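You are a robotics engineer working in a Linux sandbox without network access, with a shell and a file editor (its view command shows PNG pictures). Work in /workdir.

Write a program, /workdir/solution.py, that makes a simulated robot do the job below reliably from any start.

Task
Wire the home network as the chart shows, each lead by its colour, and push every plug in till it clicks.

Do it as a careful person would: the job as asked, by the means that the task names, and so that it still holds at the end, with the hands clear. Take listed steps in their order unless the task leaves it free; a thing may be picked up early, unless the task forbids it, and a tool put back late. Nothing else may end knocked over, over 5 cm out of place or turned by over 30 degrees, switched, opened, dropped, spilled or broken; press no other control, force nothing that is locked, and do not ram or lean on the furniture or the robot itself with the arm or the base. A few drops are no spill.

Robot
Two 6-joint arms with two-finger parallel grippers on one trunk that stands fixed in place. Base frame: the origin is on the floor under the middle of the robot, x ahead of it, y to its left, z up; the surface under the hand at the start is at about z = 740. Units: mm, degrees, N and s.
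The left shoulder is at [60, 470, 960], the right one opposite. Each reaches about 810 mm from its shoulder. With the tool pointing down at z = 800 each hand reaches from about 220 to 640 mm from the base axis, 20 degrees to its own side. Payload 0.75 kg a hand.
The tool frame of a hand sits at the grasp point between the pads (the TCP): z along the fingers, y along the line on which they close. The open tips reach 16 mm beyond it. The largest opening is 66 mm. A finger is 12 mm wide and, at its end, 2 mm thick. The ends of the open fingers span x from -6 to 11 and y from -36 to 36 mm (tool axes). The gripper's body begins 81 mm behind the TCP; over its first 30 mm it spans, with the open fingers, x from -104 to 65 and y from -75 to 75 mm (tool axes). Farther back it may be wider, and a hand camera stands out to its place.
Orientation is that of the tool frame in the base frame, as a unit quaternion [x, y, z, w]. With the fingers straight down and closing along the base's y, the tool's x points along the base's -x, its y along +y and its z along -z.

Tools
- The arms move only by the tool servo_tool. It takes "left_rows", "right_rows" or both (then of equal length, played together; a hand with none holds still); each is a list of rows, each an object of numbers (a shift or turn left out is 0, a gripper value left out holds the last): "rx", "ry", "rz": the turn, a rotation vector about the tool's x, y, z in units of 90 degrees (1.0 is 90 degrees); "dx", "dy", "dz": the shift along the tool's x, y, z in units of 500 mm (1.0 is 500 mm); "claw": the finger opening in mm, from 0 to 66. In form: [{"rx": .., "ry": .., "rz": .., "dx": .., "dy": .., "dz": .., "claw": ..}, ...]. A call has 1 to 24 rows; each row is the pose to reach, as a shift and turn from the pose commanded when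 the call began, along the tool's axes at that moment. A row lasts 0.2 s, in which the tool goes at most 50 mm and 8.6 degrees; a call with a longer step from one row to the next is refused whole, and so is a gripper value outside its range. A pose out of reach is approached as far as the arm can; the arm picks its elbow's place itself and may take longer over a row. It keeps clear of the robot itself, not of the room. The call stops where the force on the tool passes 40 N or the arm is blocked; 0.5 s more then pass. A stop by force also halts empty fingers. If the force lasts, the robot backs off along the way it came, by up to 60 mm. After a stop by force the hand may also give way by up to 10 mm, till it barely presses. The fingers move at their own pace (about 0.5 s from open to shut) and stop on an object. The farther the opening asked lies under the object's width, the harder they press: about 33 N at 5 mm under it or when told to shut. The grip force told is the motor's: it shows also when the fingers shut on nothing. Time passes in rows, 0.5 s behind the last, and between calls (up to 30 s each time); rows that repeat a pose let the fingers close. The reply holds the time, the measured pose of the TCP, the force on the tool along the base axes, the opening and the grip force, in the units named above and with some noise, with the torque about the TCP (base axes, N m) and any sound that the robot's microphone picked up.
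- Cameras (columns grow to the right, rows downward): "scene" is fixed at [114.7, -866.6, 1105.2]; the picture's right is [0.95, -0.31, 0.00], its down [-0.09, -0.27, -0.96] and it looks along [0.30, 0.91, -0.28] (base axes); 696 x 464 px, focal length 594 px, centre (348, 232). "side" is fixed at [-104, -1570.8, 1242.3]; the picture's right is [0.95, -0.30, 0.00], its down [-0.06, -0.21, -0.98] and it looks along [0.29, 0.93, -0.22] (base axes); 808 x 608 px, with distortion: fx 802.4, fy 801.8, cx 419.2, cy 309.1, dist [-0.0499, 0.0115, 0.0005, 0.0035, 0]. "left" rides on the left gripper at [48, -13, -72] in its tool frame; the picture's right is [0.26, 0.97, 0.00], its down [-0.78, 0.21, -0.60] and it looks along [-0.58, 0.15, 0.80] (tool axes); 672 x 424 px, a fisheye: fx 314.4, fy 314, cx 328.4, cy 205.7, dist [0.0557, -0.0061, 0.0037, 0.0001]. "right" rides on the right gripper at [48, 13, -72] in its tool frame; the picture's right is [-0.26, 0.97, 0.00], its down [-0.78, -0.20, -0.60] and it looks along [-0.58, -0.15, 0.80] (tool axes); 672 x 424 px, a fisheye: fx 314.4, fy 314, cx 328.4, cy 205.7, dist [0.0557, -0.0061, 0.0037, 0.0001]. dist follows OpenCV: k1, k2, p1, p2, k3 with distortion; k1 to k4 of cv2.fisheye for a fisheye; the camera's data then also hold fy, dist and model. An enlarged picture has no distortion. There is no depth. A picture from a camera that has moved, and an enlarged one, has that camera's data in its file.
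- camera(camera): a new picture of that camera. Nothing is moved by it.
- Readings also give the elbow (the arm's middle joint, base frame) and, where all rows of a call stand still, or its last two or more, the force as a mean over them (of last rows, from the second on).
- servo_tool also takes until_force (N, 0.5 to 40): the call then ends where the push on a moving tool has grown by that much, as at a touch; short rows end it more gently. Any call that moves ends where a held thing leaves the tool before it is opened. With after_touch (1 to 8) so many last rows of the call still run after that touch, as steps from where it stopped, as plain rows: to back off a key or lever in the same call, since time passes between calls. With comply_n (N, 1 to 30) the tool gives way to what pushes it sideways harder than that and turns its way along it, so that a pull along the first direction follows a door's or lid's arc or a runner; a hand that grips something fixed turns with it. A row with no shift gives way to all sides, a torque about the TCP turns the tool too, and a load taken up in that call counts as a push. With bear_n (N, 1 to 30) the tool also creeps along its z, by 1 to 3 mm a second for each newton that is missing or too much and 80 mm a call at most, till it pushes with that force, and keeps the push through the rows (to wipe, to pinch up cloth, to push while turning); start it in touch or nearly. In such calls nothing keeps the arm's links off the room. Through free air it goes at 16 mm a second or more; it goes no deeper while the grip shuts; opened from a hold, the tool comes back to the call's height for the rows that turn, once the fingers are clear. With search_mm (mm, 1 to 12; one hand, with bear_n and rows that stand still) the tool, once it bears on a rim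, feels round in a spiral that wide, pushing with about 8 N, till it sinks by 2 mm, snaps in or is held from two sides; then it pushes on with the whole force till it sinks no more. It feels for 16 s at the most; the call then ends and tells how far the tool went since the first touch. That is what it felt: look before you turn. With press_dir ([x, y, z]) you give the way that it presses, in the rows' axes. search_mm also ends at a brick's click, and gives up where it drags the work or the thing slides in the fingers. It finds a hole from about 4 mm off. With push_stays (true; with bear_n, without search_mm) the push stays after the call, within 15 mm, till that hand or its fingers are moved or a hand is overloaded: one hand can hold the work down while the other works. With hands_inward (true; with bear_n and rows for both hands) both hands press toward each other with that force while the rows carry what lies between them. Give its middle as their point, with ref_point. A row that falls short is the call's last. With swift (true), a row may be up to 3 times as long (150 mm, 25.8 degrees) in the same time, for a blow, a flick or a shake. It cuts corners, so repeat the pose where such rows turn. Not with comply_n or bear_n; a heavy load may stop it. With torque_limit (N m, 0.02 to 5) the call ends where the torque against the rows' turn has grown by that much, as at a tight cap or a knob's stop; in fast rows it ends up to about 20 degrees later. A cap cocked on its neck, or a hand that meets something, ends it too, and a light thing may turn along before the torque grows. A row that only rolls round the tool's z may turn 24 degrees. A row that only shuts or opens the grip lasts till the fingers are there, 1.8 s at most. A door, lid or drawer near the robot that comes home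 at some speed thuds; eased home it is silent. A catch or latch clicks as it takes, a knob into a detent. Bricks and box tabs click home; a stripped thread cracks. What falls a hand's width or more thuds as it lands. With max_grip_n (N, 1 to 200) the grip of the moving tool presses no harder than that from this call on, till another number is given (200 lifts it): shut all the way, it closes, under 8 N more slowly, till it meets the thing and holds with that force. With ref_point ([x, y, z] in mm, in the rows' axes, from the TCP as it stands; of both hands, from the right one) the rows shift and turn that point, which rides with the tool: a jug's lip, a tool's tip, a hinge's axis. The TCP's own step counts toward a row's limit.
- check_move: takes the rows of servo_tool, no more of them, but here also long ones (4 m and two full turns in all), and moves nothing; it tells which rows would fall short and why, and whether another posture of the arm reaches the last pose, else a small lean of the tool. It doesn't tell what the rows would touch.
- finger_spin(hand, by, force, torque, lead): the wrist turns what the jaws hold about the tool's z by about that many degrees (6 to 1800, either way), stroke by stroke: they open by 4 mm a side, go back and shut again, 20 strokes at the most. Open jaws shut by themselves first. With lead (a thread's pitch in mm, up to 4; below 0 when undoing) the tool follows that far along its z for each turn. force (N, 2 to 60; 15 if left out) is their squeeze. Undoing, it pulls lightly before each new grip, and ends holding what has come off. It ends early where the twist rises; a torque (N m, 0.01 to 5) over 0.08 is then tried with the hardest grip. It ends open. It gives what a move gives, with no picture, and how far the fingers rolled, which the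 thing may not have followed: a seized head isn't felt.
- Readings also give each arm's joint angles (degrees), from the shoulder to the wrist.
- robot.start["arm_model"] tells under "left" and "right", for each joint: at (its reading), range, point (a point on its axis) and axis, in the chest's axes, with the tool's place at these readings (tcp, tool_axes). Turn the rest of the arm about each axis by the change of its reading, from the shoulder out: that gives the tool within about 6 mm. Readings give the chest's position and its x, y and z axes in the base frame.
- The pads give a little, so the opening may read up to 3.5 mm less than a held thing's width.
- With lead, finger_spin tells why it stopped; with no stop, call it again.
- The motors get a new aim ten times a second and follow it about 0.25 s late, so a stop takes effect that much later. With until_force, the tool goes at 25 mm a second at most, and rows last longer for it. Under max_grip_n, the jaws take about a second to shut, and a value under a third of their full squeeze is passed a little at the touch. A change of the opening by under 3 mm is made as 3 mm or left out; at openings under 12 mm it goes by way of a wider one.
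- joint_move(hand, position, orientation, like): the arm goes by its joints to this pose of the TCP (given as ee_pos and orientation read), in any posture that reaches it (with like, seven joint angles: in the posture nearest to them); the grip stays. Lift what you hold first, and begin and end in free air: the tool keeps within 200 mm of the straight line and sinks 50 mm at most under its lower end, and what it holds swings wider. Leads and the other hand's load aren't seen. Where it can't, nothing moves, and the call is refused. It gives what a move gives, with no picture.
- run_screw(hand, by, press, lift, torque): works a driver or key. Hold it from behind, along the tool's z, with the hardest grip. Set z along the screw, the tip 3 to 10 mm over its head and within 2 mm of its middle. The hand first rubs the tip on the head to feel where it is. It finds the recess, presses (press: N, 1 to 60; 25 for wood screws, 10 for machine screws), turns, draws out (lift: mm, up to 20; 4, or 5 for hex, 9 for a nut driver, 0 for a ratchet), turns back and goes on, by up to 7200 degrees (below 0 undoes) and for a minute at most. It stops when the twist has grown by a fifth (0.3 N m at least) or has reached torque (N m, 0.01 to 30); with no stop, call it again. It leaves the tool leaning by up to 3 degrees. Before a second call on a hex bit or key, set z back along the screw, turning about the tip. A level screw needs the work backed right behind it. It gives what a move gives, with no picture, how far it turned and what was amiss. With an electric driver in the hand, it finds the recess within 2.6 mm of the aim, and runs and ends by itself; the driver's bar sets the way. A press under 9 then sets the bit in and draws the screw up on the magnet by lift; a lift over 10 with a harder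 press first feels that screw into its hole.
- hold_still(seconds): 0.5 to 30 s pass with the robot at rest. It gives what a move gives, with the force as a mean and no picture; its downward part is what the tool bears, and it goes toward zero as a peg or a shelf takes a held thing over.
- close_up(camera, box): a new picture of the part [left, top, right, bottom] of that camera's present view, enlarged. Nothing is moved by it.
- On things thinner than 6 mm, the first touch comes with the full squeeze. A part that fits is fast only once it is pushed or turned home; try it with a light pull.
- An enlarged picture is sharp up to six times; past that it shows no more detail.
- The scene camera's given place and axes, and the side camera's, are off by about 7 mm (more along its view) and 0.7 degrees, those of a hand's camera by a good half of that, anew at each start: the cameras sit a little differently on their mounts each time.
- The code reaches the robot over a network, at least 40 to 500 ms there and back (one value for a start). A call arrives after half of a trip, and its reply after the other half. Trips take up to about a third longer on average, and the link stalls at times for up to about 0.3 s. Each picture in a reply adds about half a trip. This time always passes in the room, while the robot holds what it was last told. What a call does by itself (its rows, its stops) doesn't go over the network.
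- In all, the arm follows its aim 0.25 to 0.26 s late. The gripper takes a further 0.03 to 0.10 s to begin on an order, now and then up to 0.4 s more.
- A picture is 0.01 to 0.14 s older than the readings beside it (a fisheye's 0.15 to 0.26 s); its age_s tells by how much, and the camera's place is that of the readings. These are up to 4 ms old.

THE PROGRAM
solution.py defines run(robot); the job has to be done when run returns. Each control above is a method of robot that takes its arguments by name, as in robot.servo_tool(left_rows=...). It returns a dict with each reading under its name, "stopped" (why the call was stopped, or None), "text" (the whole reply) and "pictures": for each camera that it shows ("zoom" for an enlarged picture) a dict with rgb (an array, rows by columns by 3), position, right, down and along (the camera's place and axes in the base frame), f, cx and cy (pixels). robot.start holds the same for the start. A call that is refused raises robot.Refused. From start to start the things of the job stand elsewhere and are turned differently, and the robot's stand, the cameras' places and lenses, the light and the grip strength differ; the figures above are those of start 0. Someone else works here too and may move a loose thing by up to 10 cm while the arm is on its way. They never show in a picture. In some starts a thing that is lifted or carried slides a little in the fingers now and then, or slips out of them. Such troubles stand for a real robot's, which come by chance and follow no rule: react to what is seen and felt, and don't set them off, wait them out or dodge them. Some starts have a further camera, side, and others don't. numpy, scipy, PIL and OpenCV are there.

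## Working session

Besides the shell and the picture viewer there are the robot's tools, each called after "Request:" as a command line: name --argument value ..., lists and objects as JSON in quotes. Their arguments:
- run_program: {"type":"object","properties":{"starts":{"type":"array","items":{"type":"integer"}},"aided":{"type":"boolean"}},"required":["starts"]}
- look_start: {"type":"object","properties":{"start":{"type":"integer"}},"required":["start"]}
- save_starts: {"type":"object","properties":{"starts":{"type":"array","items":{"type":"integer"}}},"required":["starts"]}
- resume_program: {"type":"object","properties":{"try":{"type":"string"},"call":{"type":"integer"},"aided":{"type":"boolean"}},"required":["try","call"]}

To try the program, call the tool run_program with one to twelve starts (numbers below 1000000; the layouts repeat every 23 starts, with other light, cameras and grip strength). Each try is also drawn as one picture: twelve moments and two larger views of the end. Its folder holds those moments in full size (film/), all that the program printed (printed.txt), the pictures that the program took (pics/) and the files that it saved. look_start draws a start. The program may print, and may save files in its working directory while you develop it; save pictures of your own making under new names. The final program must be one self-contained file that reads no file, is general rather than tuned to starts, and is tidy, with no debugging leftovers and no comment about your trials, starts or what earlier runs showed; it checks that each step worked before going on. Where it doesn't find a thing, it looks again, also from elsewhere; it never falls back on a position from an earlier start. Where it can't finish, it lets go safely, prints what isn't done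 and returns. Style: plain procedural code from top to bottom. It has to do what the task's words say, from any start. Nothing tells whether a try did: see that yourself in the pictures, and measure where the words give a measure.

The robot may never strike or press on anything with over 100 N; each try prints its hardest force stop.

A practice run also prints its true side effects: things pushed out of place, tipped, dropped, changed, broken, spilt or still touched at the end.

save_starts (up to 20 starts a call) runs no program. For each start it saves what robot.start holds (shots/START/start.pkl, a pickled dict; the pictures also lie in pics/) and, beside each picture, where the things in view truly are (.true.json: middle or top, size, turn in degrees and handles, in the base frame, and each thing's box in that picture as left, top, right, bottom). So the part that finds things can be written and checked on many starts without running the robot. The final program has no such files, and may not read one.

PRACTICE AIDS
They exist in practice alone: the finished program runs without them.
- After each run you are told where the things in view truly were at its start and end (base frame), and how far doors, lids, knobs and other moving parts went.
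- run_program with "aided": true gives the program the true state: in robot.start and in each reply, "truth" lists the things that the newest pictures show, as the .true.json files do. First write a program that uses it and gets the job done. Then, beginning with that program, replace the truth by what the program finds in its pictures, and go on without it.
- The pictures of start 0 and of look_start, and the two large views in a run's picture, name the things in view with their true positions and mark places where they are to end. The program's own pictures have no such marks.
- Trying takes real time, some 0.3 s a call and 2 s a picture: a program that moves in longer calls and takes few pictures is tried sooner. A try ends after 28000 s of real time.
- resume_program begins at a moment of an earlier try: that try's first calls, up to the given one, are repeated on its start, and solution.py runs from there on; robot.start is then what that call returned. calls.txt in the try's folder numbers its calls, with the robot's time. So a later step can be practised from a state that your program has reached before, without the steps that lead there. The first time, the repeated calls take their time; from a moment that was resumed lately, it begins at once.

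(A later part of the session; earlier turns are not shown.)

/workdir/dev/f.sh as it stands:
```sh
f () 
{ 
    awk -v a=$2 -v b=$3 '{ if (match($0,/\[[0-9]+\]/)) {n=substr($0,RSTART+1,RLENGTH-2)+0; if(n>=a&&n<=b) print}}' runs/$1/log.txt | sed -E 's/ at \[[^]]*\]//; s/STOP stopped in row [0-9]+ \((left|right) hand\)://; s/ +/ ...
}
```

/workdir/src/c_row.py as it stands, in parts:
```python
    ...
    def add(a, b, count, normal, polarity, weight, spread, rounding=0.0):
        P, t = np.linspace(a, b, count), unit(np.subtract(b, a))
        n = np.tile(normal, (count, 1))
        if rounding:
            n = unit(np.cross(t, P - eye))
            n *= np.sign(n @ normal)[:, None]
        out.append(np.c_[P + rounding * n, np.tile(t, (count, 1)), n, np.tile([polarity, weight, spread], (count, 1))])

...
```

Request:
run_program --starts '[115,116,117,118,119,121,122,123,124,125,126,131]'

```text
start 115: the program ran to its end; ended at 1635 s after 945 calls; force stops 0; side effects: none; picture: runs/030_start115/film.png
truly, at the start (base frame, mm): yellow lead middle [361.0, 80.0, 743.0]; yellow plug middle [474.0, 135.0, 747.0], turned -90.0 degrees; yellow plug middle [474.0, 25.0, 747.0], turned -90.0 degrees; blue lead middle [301.0, -324.0, 743.0]; blue plug middle [418.0, -279.0, 747.0], turned -95.0 degrees; blue plug middle [409.0, -389.0, 747.0], turned -95.0 degrees; green lead middle [292.0, 174.0, 744.0]; green plug middle [409.0, 217.0, 747.0], turned -96.0 degrees; green plug middle [398.0, 107.0, 748.0], turned -96.0 degrees; red lead middle [318.0, -196.0, 743.0]; red plug middle [392.0, -96.0, 747.0], turned -63.0 degrees; red plug middle [443.0, -193.0, 747.0], turned -63.0 degrees; white lead middle [402.0, 345.0, 748.0];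 white plug middle [440.0, 271.0, 747.0], turned -82.0 degrees
truly, at the end (base frame, mm): yellow lead middle [402.0, 162.0, 755.0]; yellow plug middle [513.0, 215.0, 772.0], turned -91.0 degrees; yellow plug middle [513.0, 110.0, 773.0], turned -91.0 degrees; blue lead middle [409.0, -42.0, 755.0]; blue plug middle [513.0, 59.0, 773.0], turned -89.0 degrees; blue plug middle [513.0, -145.0, 773.0], turned -92.0 degrees; green lead middle [419.0, -121.0, 760.0]; green plug middle [513.0, 9.0, 773.0], turned -89.0 degrees; green plug middle [513.0, -251.0, 773.0], turned -89.0 degrees; red lead middle [436.0, -196.0, 756.0]; red plug middle [513.0, -41.0, 773.0], turned -88.0 degrees; red plug middle [513.0, -350.0, 773.0], turned -92.0 degrees; white lead middle [430.0, 338.0, 754.0]; white plug middle [511.0, 275.0, 772.0], turned -90.0 degrees

start 116: the program ran to its end; ended at 2156 s after 1162 calls; force stops 0; side effects: none; picture: runs/030_start116/film.png
truly, at the start (base frame, mm): yellow lead middle [351.0, 83.0, 744.0]; yellow plug middle [475.0, 102.0, 747.0], turned -106.0 degrees; yellow plug middle [442.0, -3.0, 747.0], turned -108.0 degrees; blue lead middle [283.0, -386.0, 743.0]; blue plug middle [379.0, -307.0, 747.0], turned -76.0 degrees; blue plug middle [405.0, -413.0, 747.0], turned -76.0 degrees; green lead middle [288.0, 104.0, 743.0]; green plug middle [399.0, 161.0, 747.0], turned -89.0 degrees; green plug middle [401.0, 51.0, 747.0], turned -90.0 degrees; red lead middle [313.0, -176.0, 743.0]; red plug middle [435.0, -148.0, 747.0], turned -103.0 degrees; red plug middle [410.0, -255.0, 747.0], turned -103.0 degrees; white lead middle [410.0, 309.0, 748.0]; white plug middle [467.0, 251.0, 747.0], turned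 -90.0 degrees
truly, at the end (base frame, mm): yellow lead middle [402.0, 113.0, 759.0]; yellow plug middle [513.0, 166.0, 773.0], turned -92.0 degrees; yellow plug middle [513.0, 60.0, 773.0], turned -90.0 degrees; blue lead middle [409.0, -93.0, 757.0]; blue plug middle [512.0, 9.0, 773.0], turned -87.0 degrees; blue plug middle [513.0, -194.0, 773.0], turned -92.0 degrees; green lead middle [420.0, -171.0, 755.0]; green plug middle [513.0, -41.0, 773.0], turned -88.0 degrees; green plug middle [513.0, -300.0, 773.0], turned -90.0 degrees; red lead middle [436.0, -244.0, 761.0]; red plug middle [512.0, -91.0, 773.0], turned -87.0 degrees; red plug middle [513.0, -399.0, 773.0], turned -92.0 degrees; white lead middle [430.0, 285.0, 753.0]; white plug middle [511.0, 225.0, 772.0], turned -90.0 degrees

start 117: the program ran to its end; ended at 1616 s after 1031 calls; force stops 0; side effects: none; picture: runs/030_start117/film.png
truly, at the start (base frame, mm): yellow lead middle [358.0, 21.0, 744.0]; yellow plug middle [478.0, 67.0, 747.0], turned -98.0 degrees; yellow plug middle [463.0, -42.0, 747.0], turned -98.0 degrees; blue lead middle [298.0, -350.0, 743.0]; blue plug middle [389.0, -265.0, 747.0], turned -73.0 degrees; blue plug middle [422.0, -369.0, 747.0], turned -73.0 degrees; green lead middle [349.0, 165.0, 743.0]; green plug middle [463.0, 216.0, 747.0], turned -92.0 degrees; green plug middle [459.0, 106.0, 747.0], turned -92.0 degrees; red lead middle [271.0, -5.0, 743.0]; red plug middle [395.0, -20.0, 747.0], turned -123.0 degrees; red plug middle [336.0, -112.0, 747.0], turned -123.0 degrees; white lead middle [399.0, 372.0, 748.0]; white plug middle [436.0, 308.0, 747.0], turned -93.0 degrees; wiring chart middle [788.0, -29.0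, 873.0], turned -86.0 degrees
truly, at the end (base frame, mm): yellow lead middle [402.0, 158.0, 755.0]; yellow plug middle [513.0, 215.0, 773.0], turned -91.0 degrees; yellow plug middle [513.0, 110.0, 773.0], turned -92.0 degrees; blue lead middle [409.0, -43.0, 756.0]; blue plug middle [513.0, 59.0, 773.0], turned -88.0 degrees; blue plug middle [513.0, -145.0, 773.0], turned -92.0 degrees; green lead middle [419.0, -120.0, 759.0]; green plug middle [513.0, 9.0, 773.0], turned -89.0 degrees; green plug middle [513.0, -250.0, 772.0], turned -90.0 degrees; red lead middle [463.0, -175.0, 759.0]; red plug middle [513.0, -41.0, 773.0], turned -89.0 degrees; red plug middle [513.0, -349.0, 773.0], turned -92.0 degrees; white lead middle [430.0, 335.0, 754.0]; white plug middle [512.0, 275.0, 772.0], turned -91.0 degrees

start 118: the program ran to its end; ended at 1558 s after 985 calls; force stops 0; side effects: none; picture: runs/030_start118/film.png
truly, at the start (base frame, mm): yellow lead middle [305.0, 39.0, 743.0]; yellow plug middle [428.0, 62.0, 747.0], turned -106.0 degrees; yellow plug middle [399.0, -44.0, 747.0], turned -106.0 degrees; blue lead middle [283.0, -154.0, 743.0]; blue plug middle [400.0, -182.0, 747.0], turned -129.0 degrees; blue plug middle [356.0, -247.0, 747.0], turned -114.0 degrees; green lead middle [347.0, 200.0, 743.0]; green plug middle [469.0, 230.0, 747.0], turned -102.0 degrees; green plug middle [445.0, 122.0, 747.0], turned -102.0 degrees; red lead middle [332.0, -165.0, 744.0]; red plug middle [434.0, -93.0, 747.0], turned -81.0 degrees; red plug middle [453.0, -207.0, 747.0], turned -84.0 degrees; white lead middle [400.0, 350.0, 748.0]; white plug middle [436.0, 278.0, 747.0], turned -83.0 degrees
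truly, at the end (base frame, mm): yellow lead middle [402.0, 162.0, 756.0]; yellow plug middle [513.0, 215.0, 773.0], turned -91.0 degrees; yellow plug middle [513.0, 110.0, 773.0], turned -90.0 degrees; blue lead middle [409.0, -41.0, 756.0]; blue plug middle [513.0, 59.0, 773.0], turned -89.0 degrees; blue plug middle [513.0, -144.0, 773.0], turned -92.0 degrees; green lead middle [418.0, -121.0, 759.0]; green plug middle [513.0, 9.0, 773.0], turned -88.0 degrees; green plug middle [513.0, -250.0, 773.0], turned -91.0 degrees; red lead middle [434.0, -196.0, 758.0]; red plug middle [512.0, -41.0, 773.0], turned -87.0 degrees; red plug middle [513.0, -349.0, 773.0], turned -92.0 degrees; white lead middle [430.0, 339.0, 754.0]; white plug middle [512.0, 275.0, 772.0], turned -90.0 degrees

start 119: the program ran to its end; ended at 1485 s after 938 calls; force stops 0; side effects: none; picture: runs/030_start119/film.png
truly, at the start (base frame, mm): yellow lead middle [313.0, -70.0, 743.0]; yellow plug middle [415.0, 4.0, 747.0], turned -80.0 degrees; yellow plug middle [434.0, -105.0, 747.0], turned -80.0 degrees; blue lead middle [294.0, -411.0, 743.0]; blue plug middle [396.0, -339.0, 747.0], turned -81.0 degrees; blue plug middle [414.0, -448.0, 747.0], turned -81.0 degrees; green lead middle [349.0, 82.0, 743.0]; green plug middle [452.0, 153.0, 747.0], turned -81.0 degrees; green plug middle [468.0, 44.0, 747.0], turned -81.0 degrees; red lead middle [317.0, -205.0, 743.0]; red plug middle [438.0, -173.0, 747.0], turned -101.0 degrees; red plug middle [416.0, -281.0, 747.0], turned -101.0 degrees; white lead middle [398.0, 325.0, 748.0]; white plug middle [432.0, 267.0, 747.0], turned -85.0 degrees
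truly, at the end (base frame, mm): yellow lead middle [402.0, 115.0, 757.0]; yellow plug middle [513.0, 165.0, 773.0], turned -92.0 degrees; yellow plug middle [513.0, 61.0, 774.0], turned -92.0 degrees; blue lead middle [409.0, -95.0, 756.0]; blue plug middle [513.0, 9.0, 773.0], turned -88.0 degrees; blue plug middle [513.0, -196.0, 773.0], turned -89.0 degrees; green lead middle [419.0, -170.0, 755.0]; green plug middle [513.0, -41.0, 773.0], turned -88.0 degrees; green plug middle [513.0, -300.0, 773.0], turned -91.0 degrees; red lead middle [435.0, -245.0, 758.0]; red plug middle [513.0, -91.0, 773.0], turned -88.0 degrees; red plug middle [513.0, -400.0, 773.0], turned -92.0 degrees; white lead middle [430.0, 289.0, 755.0]; white plug middle [511.0, 226.0, 773.0], turned -93.0 degrees

start 121: the program ran to its end; ended at 1266 s after 783 calls; force stops 0; side effects: none; picture: runs/030_start121/film.png
truly, at the start (base frame, mm): yellow lead middle [308.0, 55.0, 743.0]; yellow plug middle [426.0, 97.0, 747.0], turned -96.0 degrees; yellow plug middle [414.0, -12.0, 747.0], turned -96.0 degrees; blue lead middle [342.0, -219.0, 743.0]; blue plug middle [470.0, -224.0, 747.0], turned -116.0 degrees; blue plug middle [415.0, -319.0, 747.0], turned -119.0 degrees; green lead middle [341.0, 283.0, 743.0]; green plug middle [464.0, 306.0, 747.0], turned -106.0 degrees; green plug middle [435.0, 200.0, 747.0], turned -106.0 degrees; red lead middle [342.0, -94.0, 743.0]; red plug middle [462.0, -64.0, 747.0], turned -101.0 degrees; red plug middle [442.0, -172.0, 747.0], turned -105.0 degrees; white lead middle [396.0, 433.0, 748.0]; white plug middle [426.0, 380.0, 747.0], turned -83.0 degrees
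truly, at the end (base frame, mm): yellow lead middle [402.0, 212.0, 755.0]; yellow plug middle [513.0, 265.0, 773.0], turned -90.0 degrees; yellow plug middle [513.0, 160.0, 773.0], turned -91.0 degrees; blue lead middle [409.0, 7.0, 755.0]; blue plug middle [512.0, 111.0, 773.0], turned -92.0 degrees; blue plug middle [513.0, -95.0, 773.0], turned -91.0 degrees; green lead middle [418.0, -70.0, 759.0]; green plug middle [513.0, 59.0, 773.0], turned -88.0 degrees; green plug middle [513.0, -200.0, 773.0], turned -91.0 degrees; red lead middle [436.0, -146.0, 756.0]; red plug middle [513.0, 9.0, 773.0], turned -88.0 degrees; red plug middle [513.0, -300.0, 772.0], turned -91.0 degrees; white lead middle [430.0, 388.0, 754.0]; white plug middle [511.0, 325.0, 772.0], turned -90.0 degrees

start 122: the program ran to its end; ended at 1908 s after 1159 calls; force stops 0; side effects: none; picture: runs/030_start122/film.png
truly, at the start (base frame, mm): yellow lead middle [310.0, -24.0, 743.0]; yellow plug middle [412.0, 48.0, 747.0], turned -81.0 degrees; yellow plug middle [431.0, -61.0, 747.0], turned -83.0 degrees; blue lead middle [275.0, -180.0, 743.0]; blue plug middle [395.0, -143.0, 747.0], turned -98.0 degrees; blue plug middle [379.0, -251.0, 747.0], turned -98.0 degrees; green lead middle [275.0, 144.0, 743.0]; green plug middle [389.0, 196.0, 747.0], turned -91.0 degrees; green plug middle [386.0, 86.0, 747.0], turned -91.0 degrees; red lead middle [245.0, 9.0, 745.0]; red plug middle [369.0, -11.0, 748.0], turned -125.0 degrees; red plug middle [302.0, -103.0, 748.0], turned -126.0 degrees; white lead middle [355.0, 342.0, 748.0]; white plug middle [399.0, 268.0, 747.0], turned -84.0 degrees; wiring chart middle [734.0, 93.0, 873.0], turned -82.0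 degrees
truly, at the end (base frame, mm): yellow lead middle [352.0, 164.0, 756.0]; yellow plug middle [463.0, 215.0, 773.0], turned -90.0 degrees; yellow plug middle [463.0, 110.0, 773.0], turned -91.0 degrees; blue lead middle [359.0, -44.0, 755.0]; blue plug middle [463.0, 59.0, 773.0], turned -88.0 degrees; blue plug middle [463.0, -144.0, 773.0], turned -91.0 degrees; green lead middle [369.0, -121.0, 759.0]; green plug middle [463.0, 9.0, 773.0], turned -88.0 degrees; green plug middle [463.0, -250.0, 773.0], turned -90.0 degrees; red lead middle [385.0, -196.0, 761.0]; red plug middle [463.0, -41.0, 773.0], turned -88.0 degrees; red plug middle [463.0, -349.0, 773.0], turned -92.0 degrees; white lead middle [380.0, 338.0, 754.0]; white plug middle [461.0, 275.0, 772.0], turned -89.0 degrees

start 123: the program ran to its end; ended at 1825 s after 1098 calls; force stops 0; side effects: none; picture: runs/030_start123/film.png
truly, at the start (base frame, mm): yellow lead middle [348.0, 52.0, 744.0]; yellow plug middle [468.0, 91.0, 747.0], turned -99.0 degrees; yellow plug middle [451.0, -18.0, 747.0], turned -97.0 degrees; blue lead middle [328.0, -194.0, 743.0]; blue plug middle [431.0, -123.0, 747.0], turned -81.0 degrees; blue plug middle [448.0, -231.0, 747.0], turned -81.0 degrees; green lead middle [292.0, 157.0, 745.0]; green plug middle [413.0, 183.0, 747.0], turned -104.0 degrees; green plug middle [388.0, 74.0, 748.0], turned -106.0 degrees; red lead middle [342.0, -13.0, 743.0]; red plug middle [455.0, 39.0, 747.0], turned -91.0 degrees; red plug middle [453.0, -71.0, 747.0], turned -91.0 degrees; white lead middle [411.0, 388.0, 748.0]; white plug middle [465.0, 311.0, 747.0], turned -88.0 degrees
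truly, at the end (base frame, mm): yellow lead middle [402.0, 213.0, 755.0]; yellow plug middle [513.0, 265.0, 773.0], turned -91.0 degrees; yellow plug middle [513.0, 160.0, 773.0], turned -91.0 degrees; blue lead middle [409.0, 7.0, 755.0]; blue plug middle [513.0, 109.0, 773.0], turned -88.0 degrees; blue plug middle [512.0, -95.0, 773.0], turned -91.0 degrees; green lead middle [419.0, -69.0, 759.0]; green plug middle [513.0, 59.0, 773.0], turned -88.0 degrees; green plug middle [513.0, -201.0, 773.0], turned -88.0 degrees; red lead middle [436.0, -145.0, 757.0]; red plug middle [513.0, 9.0, 773.0], turned -89.0 degrees; red plug middle [513.0, -299.0, 773.0], turned -92.0 degrees; white lead middle [430.0, 385.0, 754.0]; white plug middle [511.0, 325.0, 772.0], turned -90.0 degrees

start 124: the program ran to its end; ended at 1348 s after 798 calls; force stops 0; side effects: none; picture: runs/030_start124/film.png
truly, at the start (base frame, mm): yellow lead middle [340.0, 96.0, 744.0]; yellow plug middle [458.0, 143.0, 747.0], turned -94.0 degrees; yellow plug middle [447.0, 34.0, 747.0], turned -94.0 degrees; blue lead middle [256.0, -149.0, 744.0]; blue plug middle [383.0, -148.0, 747.0], turned -114.0 degrees; blue plug middle [334.0, -244.0, 747.0], turned -113.0 degrees; green lead middle [311.0, 63.0, 743.0]; green plug middle [433.0, 91.0, 747.0], turned -103.0 degrees; green plug middle [408.0, -16.0, 747.0], turned -103.0 degrees; red lead middle [317.0, -128.0, 743.0]; red plug middle [437.0, -88.0, 747.0], turned -95.0 degrees; red plug middle [421.0, -197.0, 747.0], turned -99.0 degrees; white lead middle [400.0, 359.0, 748.0]; white plug middle [437.0, 295.0, 747.0], turned -82.0 degrees
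truly, at the end (base frame, mm): yellow lead middle [402.0, 164.0, 756.0]; yellow plug middle [513.0, 215.0, 773.0], turned -91.0 degrees; yellow plug middle [512.0, 110.0, 773.0], turned -92.0 degrees; blue lead middle [409.0, -40.0, 756.0]; blue plug middle [513.0, 61.0, 773.0], turned -92.0 degrees; blue plug middle [513.0, -145.0, 773.0], turned -92.0 degrees; green lead middle [418.0, -120.0, 767.0]; green plug middle [513.0, 9.0, 773.0], turned -89.0 degrees; green plug middle [513.0, -250.0, 773.0], turned -91.0 degrees; red lead middle [436.0, -196.0, 756.0]; red plug middle [513.0, -41.0, 773.0], turned -89.0 degrees; red plug middle [513.0, -349.0, 773.0], turned -92.0 degrees; white lead middle [430.0, 339.0, 755.0]; white plug middle [512.0, 275.0, 773.0], turned -90.0 degrees

start 125: the program ran to its end; ended at 1354 s after 788 calls; force stops 0; side effects: none; picture: runs/030_start125/film.png
truly, at the start (base frame, mm): yellow lead middle [339.0, 67.0, 744.0]; yellow plug middle [416.0, 157.0, 747.0], turned -72.0 degrees; yellow plug middle [470.0, 59.0, 747.0], turned -70.0 degrees; blue lead middle [292.0, -231.0, 745.0]; blue plug middle [409.0, -175.0, 748.0], turned -92.0 degrees; blue plug middle [398.0, -310.0, 747.0], turned -100.0 degrees; green lead middle [333.0, 55.0, 743.0]; green plug middle [451.0, 117.0, 747.0], turned -83.0 degrees; green plug middle [439.0, 6.0, 747.0], turned -85.0 degrees; red lead middle [323.0, -220.0, 743.0]; red plug middle [409.0, -131.0, 747.0], turned -71.0 degrees; red plug middle [449.0, -233.0, 747.0], turned -70.0 degrees; white lead middle [414.0, 357.0, 748.0]; white plug middle [478.0, 300.0, 747.0], turned -88.0 degrees
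truly, at the end (base frame, mm): yellow lead middle [402.0, 165.0, 756.0]; yellow plug middle [513.0, 215.0, 773.0], turned -91.0 degrees; yellow plug middle [513.0, 110.0, 773.0], turned -92.0 degrees; blue lead middle [410.0, -43.0, 756.0]; blue plug middle [512.0, 61.0, 774.0], turned -92.0 degrees; blue plug middle [513.0, -145.0, 773.0], turned -91.0 degrees; green lead middle [419.0, -119.0, 759.0]; green plug middle [513.0, 10.0, 773.0], turned -89.0 degrees; green plug middle [513.0, -250.0, 773.0], turned -91.0 degrees; red lead middle [434.0, -195.0, 761.0]; red plug middle [513.0, -41.0, 773.0], turned -88.0 degrees; red plug middle [513.0, -350.0, 773.0], turned -92.0 degrees; white lead middle [430.0, 336.0, 754.0]; white plug middle [511.0, 275.0, 772.0], turned -89.0 degrees

start 126: the program ran to its end; ended at 1459 s after 844 calls; force stops 0; side effects: none; picture: runs/030_start126/film.png
truly, at the start (base frame, mm): yellow lead middle [346.0, 73.0, 743.0]; yellow plug middle [434.0, 155.0, 747.0], turned -77.0 degrees; yellow plug middle [477.0, 47.0, 747.0], turned -77.0 degrees; blue lead middle [312.0, -270.0, 743.0]; blue plug middle [399.0, -179.0, 747.0], turned -69.0 degrees; blue plug middle [437.0, -282.0, 747.0], turned -69.0 degrees; green lead middle [322.0, 173.0, 744.0]; green plug middle [444.0, 217.0, 747.0], turned -92.0 degrees; green plug middle [423.0, 101.0, 748.0], turned -98.0 degrees; red lead middle [261.0, 31.0, 744.0]; red plug middle [381.0, 72.0, 748.0], turned -97.0 degrees; red plug middle [364.0, -37.0, 747.0], turned -94.0 degrees; white lead middle [404.0, 448.0, 748.0]; white plug middle [448.0, 368.0, 747.0], turned -92.0 degrees
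truly, at the end (base frame, mm): yellow lead middle [402.0, 263.0, 755.0]; yellow plug middle [513.0, 315.0, 773.0], turned -89.0 degrees; yellow plug middle [513.0, 210.0, 772.0], turned -91.0 degrees; blue lead middle [409.0, 58.0, 755.0]; blue plug middle [513.0, 160.0, 773.0], turned -89.0 degrees; blue plug middle [512.0, -44.0, 773.0], turned -92.0 degrees; green lead middle [419.0, -20.0, 757.0]; green plug middle [513.0, 110.0, 773.0], turned -89.0 degrees; green plug middle [513.0, -150.0, 773.0], turned -90.0 degrees; red lead middle [436.0, -96.0, 757.0]; red plug middle [513.0, 59.0, 773.0], turned -88.0 degrees; red plug middle [513.0, -250.0, 773.0], turned -91.0 degrees; white lead middle [430.0, 438.0, 754.0]; white plug middle [512.0, 375.0, 772.0], turned -90.0 degrees

start 131: the program ran to its end; ended at 2026 s after 1139 calls; force stops 0; side effects: none; picture: runs/030_start131/film.png
truly, at the start (base frame, mm): yellow lead middle [316.0, -143.0, 743.0]; yellow plug middle [404.0, -53.0, 747.0], turned -70.0 degrees; yellow plug middle [441.0, -156.0, 747.0], turned -70.0 degrees; blue lead middle [344.0, -477.0, 743.0]; blue plug middle [433.0, -388.0, 747.0], turned -71.0 degrees; blue plug middle [469.0, -492.0, 747.0], turned -71.0 degrees; green lead middle [358.0, -37.0, 744.0]; green plug middle [476.0, 4.0, 747.0], turned -97.0 degrees; green plug middle [464.0, -105.0, 747.0], turned -97.0 degrees; red lead middle [320.0, -270.0, 743.0]; red plug middle [423.0, -199.0, 747.0], turned -82.0 degrees; red plug middle [439.0, -308.0, 747.0], turned -82.0 degrees; white lead middle [398.0, 290.0, 748.0]; white plug middle [430.0, 233.0, 747.0], turned -94.0 degrees
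truly, at the end (base frame, mm): yellow lead middle [402.0, 64.0, 756.0]; yellow plug middle [513.0, 115.0, 773.0], turned -91.0 degrees; yellow plug middle [513.0, 10.0, 773.0], turned -92.0 degrees; blue lead middle [409.0, -144.0, 756.0]; blue plug middle [512.0, -41.0, 773.0], turned -88.0 degrees; blue plug middle [513.0, -245.0, 773.0], turned -90.0 degrees; green lead middle [419.0, -220.0, 755.0]; green plug middle [513.0, -91.0, 773.0], turned -88.0 degrees; green plug middle [513.0, -350.0, 773.0], turned -91.0 degrees; red lead middle [436.0, -294.0, 754.0]; red plug middle [513.0, -141.0, 773.0], turned -88.0 degrees; red plug middle [513.0, -449.0, 773.0], turned -92.0 degrees; white lead middle [430.0, 237.0, 755.0]; white plug middle [511.0, 176.0, 773.0], turned -93.0 degrees
```

```bash
cd /workdir && python3 dev/sum.py 030; cat runs/030*/printed.txt | head; grep -H "STOP" runs/030*/log.txt | sed 's/runs\/030_//; s/\/log.txt: */ /' | sed 's/ at \[.*F \[/ F [/' | cut -c1-200
```

```text
030_start115: yB(-85,140) rB(-85,-140) gA(-110,-80) yA! rB! bB(-60,-180) rA! bA(-60,-260) gA(-110,100) bB(-110,0) bA! bB! gA(-110,-80) gB! wB! gA! UNFIT@788 INS@788 yB! gA! rss252 | calls 945 cpu 381
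030_start116: yB(-85,140) yA(-110,-20) gA(-85,20) yA! rB! gB(-135,100)[1.3] rA! gA(-110,-100) gB! STOP@464 gA![2.9] CORD@506 yB! UNFIT@558 INS@558 wB! gA![3.1] UNFIT@667 INS@667 bA(-135,-360) bB(-110,-100) bA! bB(-85,20) bB! yB! rim rim UNFIT@994 INS@994 yB! gA! rss251 | calls 1162 cpu 423
030_start117: gB(-110,200) yB! yA(-85,120) rA(-85,-240) rB! rA! bB(-60,-180) bA(-60,-240) bB(-110,0) bA! bB! gA(-110,-80) yA! gB!<T2.9>[2.2] UNFIT@698 INS@698 wB! gB! gA![1.7] CORD@856 STOP@859 PUT@859 gA! CORD@898 gA! DRAGT@937 gA! rss251 | calls 1031 cpu 378
030_start118: rA! yB(-85,140) rB(-60,-300) gA(-85,20) yA! bB(-110,-60) rB! bA! bB(-110,0) bB(-60,-20) gA(-110,-80) bB! rim gA(-110,-80) gB![3.9] INS@646 wB! yB! gB! DRAGT@799 gA(-60,-240) gB![3.1] gA! rss248 | calls 985 cpu 399
030_start119: gB(-135,120) yA(-85,-60) yB! gA(-60,0) gB(-85,60) yA(-85,120) rB! rA! gA(-60,-200) gB! gA! bB(-60,-180) bA(-60,-240) yA! bB! bA! CORD@779 wB! bA! rss251 | calls 938 cpu 370
030_start121: yB! gA(-85,20) yA! rB! bB(-110,-140) bA(-135,-280) bB(-110,-20) gB(-85,120) bA! rA! gA(-135,-100) wB! gB! gA! bB! rss258 | calls 783 cpu 329
030_start122: rA(-60,-240) wB! rB(-60,-140) gB(-60,120) yB! gA(-60,0) gB(-60,60) rA! bA(-60,-260) rB(-60,-220) yA(-60,120) bB(-85,-40) rB! bA! gA(-110,-100) bB! gB! rim gA!<T6.5>[2.3] DRAGT@821 gA!<T6.5>[1.4] DRAGF@848 gA!<T6.5>[1.4] DRAGT@880 gA!<T6.5>[1.5] DRAGT@910 gA!<T6.5>[2.9] DRAGF@937 gA!<T6.5>[2.8] DRAGF@964 gA![2.8] UNFIT@1004 INS@1004 yA! gA! rss248 | calls 1159 cpu 507
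030_start123: yA(-60,-240) wB! gB(-110,200) yA(-110,-100) yB(-85,140) gA(-60,80) yA(-85,20) CORD@277 gB(-60,300) gA(-60,180) yA! rB! rim STOP@484 bB(-85,-40) rA(-85,-240) bA! gA(-85,20)[5.1] rA! yB! gB(-85,140) gA(-110,-120) bB! gB! gA![3.2] UNFIT@999 INS@999 gA![3.4] rss240 | calls 1098 cpu 463
030_start124: bB(-85,-80) bA! wB! yB! rA! yA(-85,120) gA(-60,-120) bB(-110,0) gB! rim gA! rB! bB(-85,60) bB! yA! rss255 | calls 798 cpu 284
030_start125: wB! yB! yA(-110,120) rB! bA(-110,-300) bB(-110,-60) bA(-60,-320) rA! bA! gA(-110,-100)[1.5] bB(-110,20) gB! STOP@577 gA! bB! yA! rss247 | calls 788 cpu 310
030_start126: rA(-60,-300) gA(-110,-180) wB! gB(-85,-120) yB! gA(-85,-240) yA(-60,-40) rB! yA! bA(-110,-380) gB! bB(-85,-120) bA! bB![2.2] rA! gA! rss252 | calls 844 cpu 359
030_start131: CLOSE[] gA(-85,-180) CLOSE[] yA(-110,-40) CLOSE[] gB(-85,-80) CLOSE[] wB! CLOSE[] yB(-85,60) CLOSE[] yB! CLOSE[] yA! CLOSE[] gB! CLOSE[] rB! CLOSE[] bB(-60,-160) CLOSE[] rA! gA! bA(-60,-240)[2.2] bB! bA! rss278 | calls 1139 cpu 668
start116 [464] . r d [16.9 -4.  13.6] F [0.  0.8 3.7] gap 13.8  STOP stopped in row 7 (right hand): the arm was blocked; the commanded pose is now the measured one ['heard: snap'] [-40  42  80]
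start117 [859] . r d [-19.   11.2  -0.3] F [0.9 1.1 0.2] gap 0.0  STOP stopped in row 2 (right hand): the held thing left the tool; the commanded pose is now the measured one  [-30  58  86]
start123 [484] . l d [ 12.3  19.1 -15.2] F [-2.1  2.9  0.3] gap 14.0  STOP stopped in row 8 (left hand): the arm was blocked; the commanded pose is now the measured one ['heard: snap'] [-37  48  74]
start125 [577] . l d [ 10.   16.2 -14.2] F [-2.8  2.4  3.4] gap 13.9  STOP stopped in row 7 (left hand): the arm was blocked; the commanded pose is now the measured one ['heard: snap'] [-47  48  84]
```

```bash
cd /workdir && python3 dev/v_steps.py 030_start122 560 1100 4 2>&1 | tail -3; grep -n "plan \|drag_back\|pull_cord\|plug gA" runs/030_start122/log.txt | awk -F'[][]' '$2>700' | cut -c1-190 | head -60
```

```text
1195:[738]   plug gA green@[ -98.5 -100.3    7.6] h-30 1.13 0.98 
1196:[738] plan gB! yA! gA! | over g/b,r/b
1301:[808]   plug gA green@[ -88.2 -123.8    7.6] h-15 0.86 0.83 
1302:[808] plan gA!<T6.5>[2.3] yA! | over g/b,r/b,r/g
1303:[808] > drag_back [right,left] {} 7 0.0
1304: [808] > pull_cord right green <[-206.7  -78.2    7.5] [  0.    0.  -37.5]> 20 False [-55.5  42.6  12. ] [0,1,8,5,6,3,4]
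1322: [821] < pull_cord True
1323:[821] < drag_back True
1341:[836]   plug gA green@[ -98.5 -133.3    7.5] h-20 0.95 0.84 
1342:[836] plan gA!<T6.5>[1.4] yA! | over g/b,r/b,r/g
1343:[836] > drag_back [right,left] {} 7 0.0
1344: [836] > pull_cord right green <[-211.9  -76.7    7.5] [  0.    0.  -40.7]> 20 False [-53.   45.7  12. ] [0,1,8,5,6,3,4]
1361: [848] < pull_cord False
1362:[848] < drag_back False
1380:[863]   plug gA green@[ -98.1 -133.4    7.5] h-20 0.94 0.82 
1381:[863] plan gA!<T6.5>[1.4] yA! | over g/b,r/b,r/g
1382:[863] > drag_back [right,left] {} 7 0.0
1383: [863] > pull_cord right green <[-210.5  -77.7    7.5] [  0.    0.  -40.7]> 20 False [-53.   45.7  12. ] [0,1,8,5,6,3,4]
1405: [880] < pull_cord True
1406:[880] < drag_back True
1424:[895]   plug gA green@[ -99.7 -136.4    7.5] h-22 0.95 0.83 
1425:[895] plan gA!<T6.5>[1.5] yA! | over g/b,r/b,r/g
1426:[895] > drag_back [right,left] {} 7 0.0
1427: [895] > pull_cord right green <[-209.9  -78.6    7.5] [  0.    0.  -41.8]> 20 False [-52.2  46.6  12. ] [0,1,8,5,6,3,4]
1447: [910] < pull_cord True
1448:[910] < drag_back True
1466:[925]   plug gA green@[-104.3 -145.3    7.5] h-26 0.93 0.81 
1467:[925] plan gA!<T6.5>[2.9] yA! | over g/b,r/b,r/g
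1468:[925] > drag_back [right,left] {} 7 0.0
1469: [925] > pull_cord right green <[-213.9  -78.1    7.5] [  0.    0.  -46.5]> 20 False [-48.2  50.8  12. ] [0,1,8,5,6,3,4]
1486: [937] < pull_cord False
1487:[937] < drag_back False
1505:[952]   plug gA green@[-104.1 -144.6    7.5] h-25 0.93 0.79 
1506:[952] plan gA!<T6.5>[2.8] yA! | over g/b,r/b,r/g
1507:[952] > drag_back [right,left] {} 7 0.0
1508: [952] > pull_cord right green <[-213.5  -78.3    7.5] [  0.    0.  -46.2]> 20 False [-48.5  50.5  12. ] [0,1,8,5,6,3,4]
1525: [964] < pull_cord False
1526:[964] < drag_back False
1544:[979]   plug gA green@[-104.1 -145.8    7.4] h-27 0.91 0.79 
1545:[979] plan gA![2.8] yA! | over g/b,r/b
1614:[1025]   plug gA green@[ -56.6 -269.8    7.5] h-41 1.16 0.98 
1615:[1025] plan yA! gA! | over g/b,g/r,r/b
1702:[1084]   plug gA green@[ -56.5 -269.5    7.5] h-41 1.18 0.98 
1703:[1084] plan gA! | over g/b,g/r,r/b
```

View /workdir/viz/a.png

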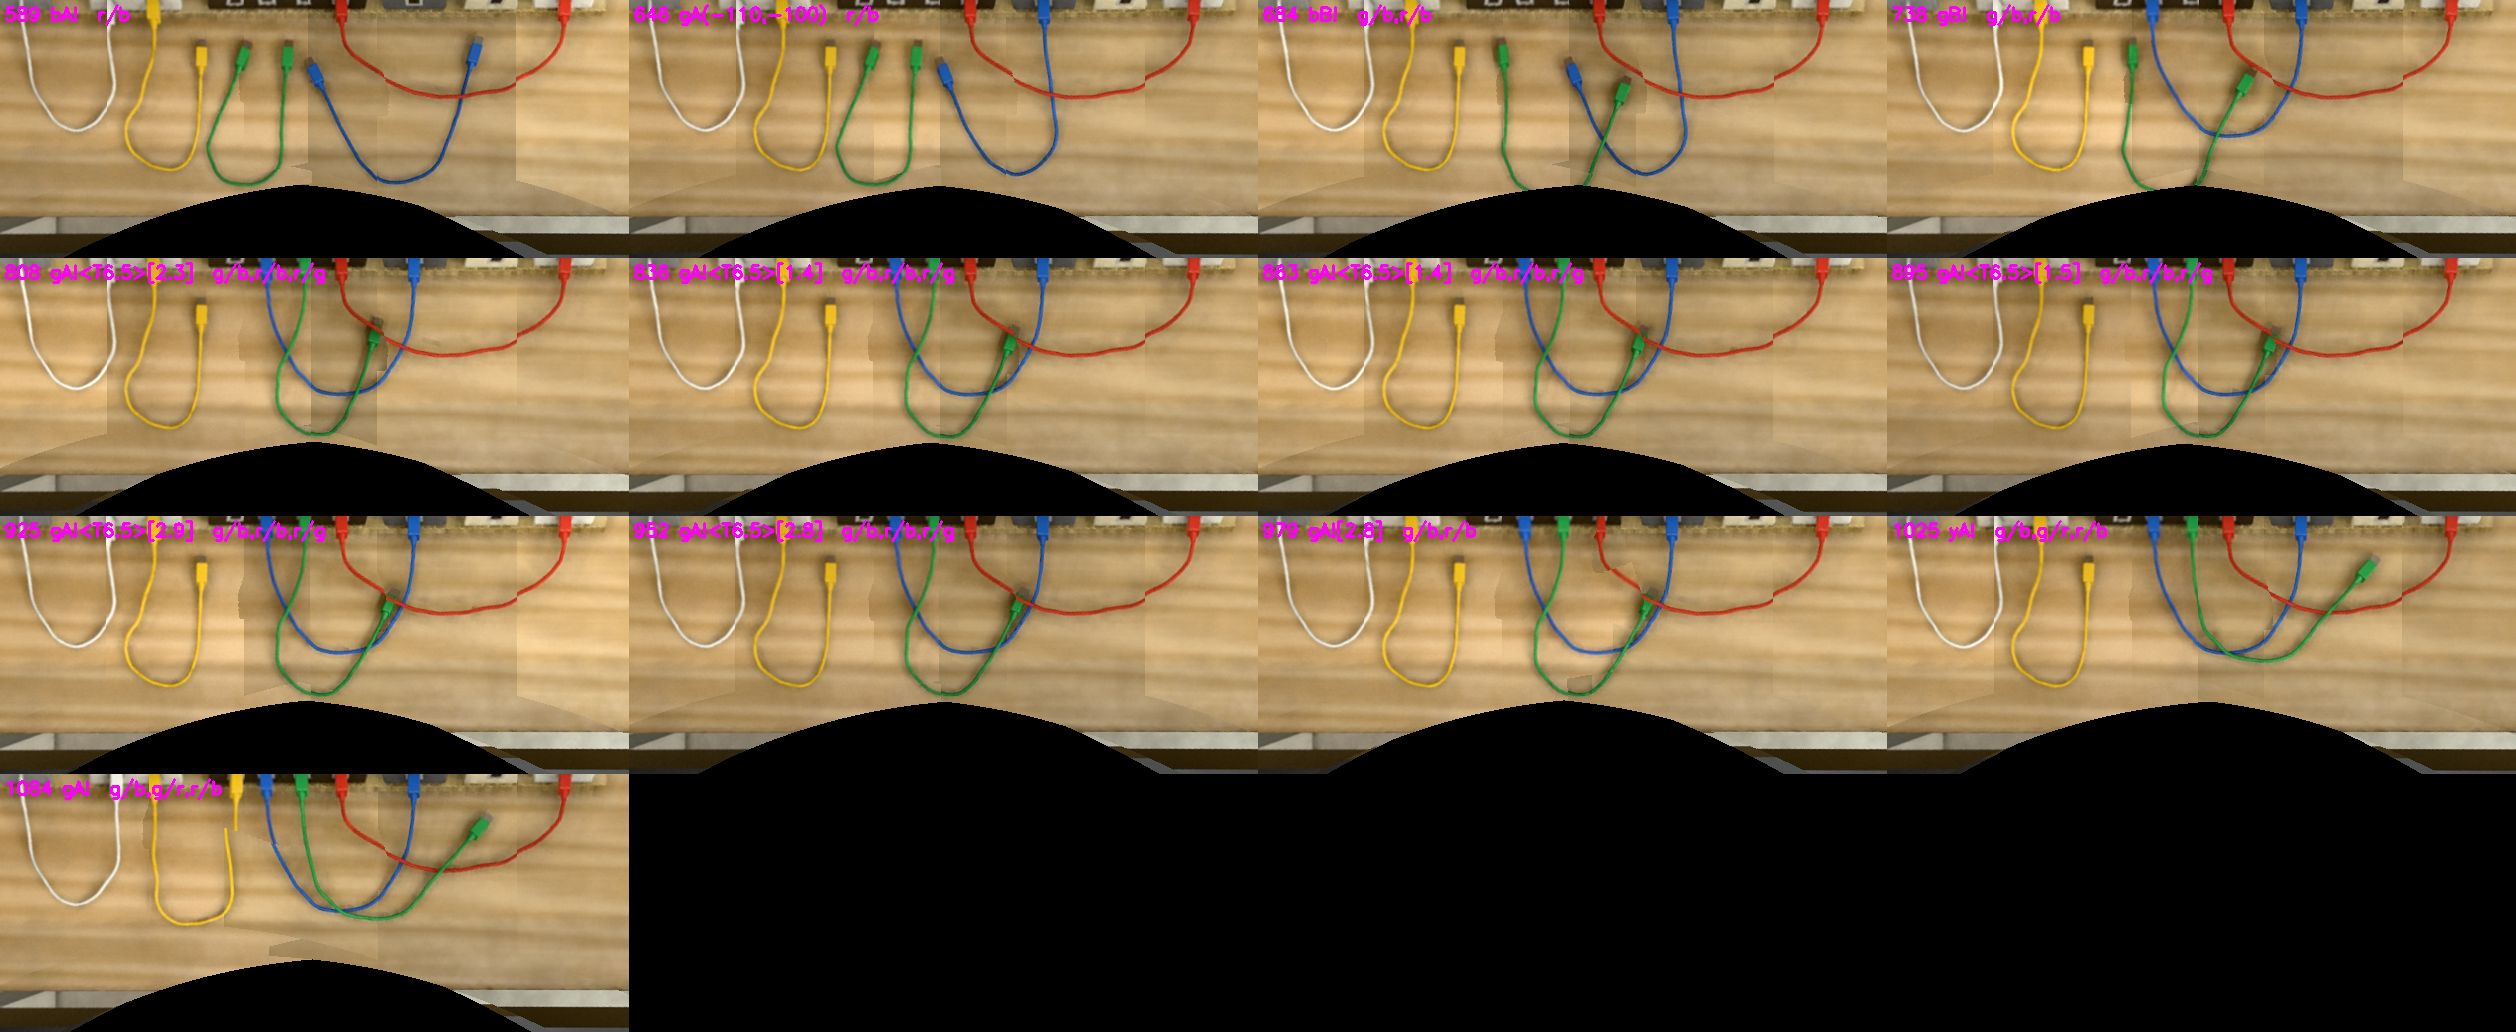

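```bash
cd /workdir && python3 - <<'E'
import re,glob,numpy as np
Ys=np.array([240,180,75,25,-25,-75,-180,-285,-385])
for d in sorted(glob.glob('runs/029*')+glob.glob('runs/030*')):
    heard=[]; other=set()
    for l in open(d+'/log.txt'):
        m=re.search(r"heard: ([^']*)",l)
        if m:
            if 'snap' in m[1] or 'click' in m[1]:
                n=re.search(r'nose \[\s*(\S+)\s+(\S+)\s+(\S+?)\s*\]',l)
                heard.append(int(abs(Ys-float(n[2])).argmin()) if n else -1)
            if m[1]!='snap': other.add(m[1])
    print(d[5:],sorted(heard),'OK' if set(heard)>=set(range(9)) else 'MISSING',other or '')
E
```

```text
029_start104 [0, 1, 2, 3, 4, 5, 6, 7, 8] OK 
029_start105 [0, 1, 2, 3, 4, 5, 6, 7, 8] OK 
029_start106 [0, 1, 2, 3, 4, 5, 6, 7, 8] OK 
029_start107 [0, 1, 2, 3, 4, 5, 6, 7, 8] OK {'thud'}
029_start108 [0, 1, 2, 3, 4, 5, 6, 7, 8] OK 
029_start109 [0, 1, 2, 3, 4, 5, 6, 7, 8] OK 
029_start110 [0, 1, 2, 3, 4, 5, 6, 7, 8] OK 
029_start111 [0, 1, 2, 3, 4, 5, 6, 7, 8] OK 
029_start112 [0, 1, 2, 3, 4, 5, 6, 7, 8] OK 
029_start113 [0, 1, 2, 3, 4, 5, 6, 7, 8] OK 
029_start114 [0, 1, 2, 3, 4, 5, 6, 7, 8] OK 
029_start120 [0, 1, 2, 3, 4, 5, 6, 7, 8] OK 
030_start115 [0, 1, 2, 3, 4, 5, 6, 7, 8] OK 
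030_start116 [0, 1, 2, 3, 4, 5, 6, 7, 8] OK 
030_start117 [0, 1, 2, 3, 4, 5, 6, 7, 8] OK {'thud'}
030_start118 [0, 1, 2, 3, 4, 5, 6, 7, 8] OK 
030_start119 [0, 1, 2, 3, 4, 5, 6, 7, 8] OK 
030_start121 [0, 1, 2, 3, 4, 5, 6, 7, 8] OK 
030_start122 [0, 1, 2, 3, 4, 5, 6, 7, 8] OK 
030_start123 [0, 1, 2, 3, 4, 5, 6, 7, 8] OK 
030_start124 [0, 1, 2, 3, 4, 5, 6, 7, 8] OK 
030_start125 [0, 1, 2, 3, 4, 5, 6, 7, 8] OK 
030_start126 [0, 1, 2, 3, 4, 5, 6, 7, 8] OK 
030_start131 [0, 1, 2, 3, 4, 5, 6, 7, 8] OK 
```

```bash
cd /workdir && grep -n "thud" runs/029*/log.txt runs/030*/log.txt runs/028*/log.txt | cut -c1-260; source dev/f.sh; f 030_start117 846 862 220; echo; f 029_start107 532 548 220; echo; f 029_start107 606 620 220
```

```text
runs/029_start107/log.txt:1237:[750] . r d [-127.4   27.8  177.8] at [-229.7 -351.8  265.8]  F [ 0.2  0.1 -2.1] gap 28.1   ['heard: thud'] [ 0 77 32]
runs/030_start117/log.txt:1340:  [857] . r d [12.1 48.   4.3] at [-70.6 -88.6  62.4] nose [-42.8 -96.3  44. ] [ -0.3   0.2 -15.4] F [ -3.9 -11.1  -0.6] gap 3.1   ['heard: thud'] [-30  59  85]
runs/028_start101/log.txt:919:[567] . l d [-54.7 283.3 129.6] at [-227.7  284.9  270.4]  F [ 0.8 -1.6  0.6] gap 27.6   ['heard: thud'] [-1 78 35]
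 [846] look pic 223 right True (57, 0.85) [-521.9 -40.3 -741.2] [-0.6 0.6 0. ]
 [846] < hover_over green@[ -89.2 -116.1 7. ] h-14
 [846] grip [1.26,[-6.0, 1.5, 30.0]]
 [847] . r d [0. 0. 0.] F [0.2 0.7 0.6] gap 29.9 
 [848] . r d [ 20.2 -6.6 -35.9] F [-1.1 -3.1 1.5] gap 29.9 
 [849] . r d [3.4 0.2 2.7] F [-0.9 -1.2 0.4] gap 29.9 
 [850] . r d [ 0.4 -1.2 -3.6] F [-0.5 0.1 1.4] gap 29.9 
 [852] . r d [ -1.1 -0.9 -20.2] F [-1.4 -2.2 7.9] gap 29.9 
 [852] > unload right
 [853] . r d [3.4 2. 8.5] F [-2.1 -2.5 1.1] gap 29.9 
 [853] < unload None
 [854] . r d [0. 0. 0.] F [-2.7 -2. -0.8] gap 14.3 
 [854] < close_on True
 [855] . r d [ 0.4 0.6 36. ] nose [ -68.1 -125.5 28.8] [ -1.4 3.1 -13.6] F [ 1.7 2.8 -3.5] gap 14.3 
 [855] < pick_up True
 [856] held True <[ -91.8 -119.5 29.9] [ -1.1 2.6 -13.6]> 
 [856] < carries_cord True
 [856] > put_down right <[-80.2 -70.8 7.5] [ 0. 0. -13.5]> 48.39
 [857] . r d [12.1 48. 4.3] nose [-42.8 -96.3 44. ] [ -0.3 0.2 -15.4] F [ -3.9 -11.1 -0.6] gap 3.1 ['heard: thud'] 
 [858] . r d [-13.7 19.2 -10.7] nose [-40.3 -92.5 34.1] [ -0.8 0.1 -17.4] F [ -3.6 -15.3 1.2] gap 3.1 
 [859] . r d [-19. 11.2 -0.3] nose [-90.8 -36.9 30.7] [ 1.3 -0.2 -8.8] F [0.9 1.1 0.2] gap 0.0 the held thing left the tool; the commanded pose is now the measured one 
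 [859] < put_down False
[859] < move_plug False
[859] > unload right
[859] < unload None
[860] . r d [0. 0. 0.] nose [-91. -36.7 30.7] [ 1.3 -0.2 -8.8] F [-0.3 0.2 -0.5] gap 28.1 
[861] . r d [ 0.5 1.3 60. ] F [ 0.4 0.3 -2.4] gap 28.1 
[862] . r d [ 0. 0.1 25.7] F [-0.3 0.5 -1.7] gap 28.1 

 [533] look pic 139 right True (72, 0.84) [-522.9 -30.4 -737.2] [-2.6 -2.6 1.8]
 [533] < hover_over blue@[-65.1 -88.7 7.6] h3
 [533] grip [4.61,[-3.0, 1.5, 30.0]]
 [534] . r d [0. 0. 0.] F [ 0.3 0.8 -1.9] gap 29.9 
 [535] . r d [ 21.6 4.9 -24.9] F [-2.5 -2. 0.4] gap 29.9 
 [536] . r d [ -1.1 -1. -11.8] F [0.7 0.2 0.8] gap 29.9 
 [537] . r d [-2.9 -3.6 -4.8] F [-1.1 -0.9 1.1] gap 29.9 
 [538] . r d [ 1.6 -0.2 1.8] F [-3.3 -2.3 1.2] gap 29.9 
 [540] . r d [ 2.3 1. -18.6] F [-1.7 -1.9 1.4] gap 29.9 
 [540] > unload right
 [540] < unload None
 [541] . r d [0. 0. 0.] F [-2.5 -4.2 0.9] gap 13.9 
 [541] < close_on True
 [542] . r d [ 0.5 0.6 36. ] nose [-43. -89.1 27.2] [-1.4 0.3 2.8] F [ 2.5 4.5 -3.4] gap 13.9 
 [542] < pick_up True
 [543] held True <[-66.7 -90.2 27.3] [-1.4 0.3 2.9]> 
 [543] < carries_cord True
 [543] > put_down right <[-60. -44. 7.5] [0. 0. 4.9]> 39.98
 [544] . r d [ 6.6 46.3 6.4] nose [-30.7 -62.6 40.5] [-1.1 0.8 2.5] F [ -9.5 -14.4 0.2] gap 14.2 
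 [544] < put_down False
[544] < move_plug False
[545] . r d [-5.4 -0. -0.1] nose [-30.6 -58. 41.9] [-0.3 0.2 2.8] F [-1.8 -5.1 0.4] gap 14.2 
[546] . r d [ 0.4 0.4 -28.3] nose [-32.7 -48.5 25.1] [ 0.5 -0.7 3.7] F [-3.2 -8.2 3.8] gap 14.2 
[546] > unload right
 [547] . r d [ 4.8 -8.1 -0.3] nose [-31.4 -49.5 22.7] [ 0.8 -0.8 4.3] F [ 0.3 -0.6 3.4] gap 14.2 
[547] < unload None
[548] . r d [0. 0. 0.] nose [-31.6 -48.2 21.9] [ 1.1 -0.8 4.4] F [0.8 1.5 0. ] gap 28.1 

 [606] look pic 158 left False (49, 0.92) [-526. -34.1 -737.7] [-2.2 2.2 0.4]
[606] stock False filled [0, 1, 2, 5, 6] missing 
[606] plug bB blue@[-85.7 14.4 7.6] h42 1.1 0.94 
[606] plug gB green@[-108.8 203.3 7.4] h7 1.07 1.0 
[606] plug gA green@[-88.4 127.3 7.4] h22 1.09 1.0 
[606] plug rA red@[ -85.6 -143.6 7.5] h-52 1.11 1.0 
[606] plan rA!<T7.7> bB! gA(-110,-80) gB![3.3] gA! | over b/r,g/y
[606] > drag_back [right,left] {} 8 132.84763
 [606] > pull_cord left red <[-124.1 37. 7.5] [ 0. 0. 33.3]> 20 False [-58.5 -38.5 118.3] [0,1,2,5,6]
 [607] . l d [ 258. -137.4 -114.3] F [-2.2 2.4 0.6] gap 66.1 
 [608] . l d [ -1.7 -2.5 -44.2] F [-0.4 -0.9 1.3] gap 66.1 
 [609] look pic 159 left True (82, 0.92) [-525. -28.5 -739. ] [-1. 2.6 1.3]
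 [610] . l d [0. 0. 0.] F [-0.4 1.1 0.7] gap 24.4 
 [611] . l d [ 11.6 18.6 -37.3] F [-0.1 -0.9 1.4] gap 24.4 
 [612] . l d [ 1. 2.6 -2.6] F [-0.9 0.1 0.8] gap 24.4 
 [613] . l d [ -0.8 -0.8 -20.2] F [-2.9 3.3 6.6] gap 24.1 
 [613] > unload left
 [614] . l d [ 0.8 -1.1 5. ] F [-2.5 3.6 2.4] gap 24.4 
 [614] < unload None
 [615] . l d [0. 0. 0.] F [-2.6 1.7 0.8] gap 3.5 
 [616] . l d [-59.5 -40.6 117. ] F [ 2.8 -1.6 -0.2] gap 3.5 {'until_force': 12} the force on the tool changed by as much as was asked; the commanded pose now l 
 [617] . l d [ -0.3 -0.2 -72. ] F [ 1. -0.5 0.9] gap 3.5 
 [617] > unload left
 [617] < unload None
 [618] . l d [0. 0. 0.] F [ 0.1 -0.2 1.6] gap 24.4 
 [619] . l d [ 0.9 -2. 60. ] F [ 1.1 -0.6 -2.2] gap 24.4 
 [619] < pull_cord True
[619] < drag_back True
[620] . l d [-0. 0.1 39.2] F [ 0.7 -0.4 -1.1] gap 24.4 
```

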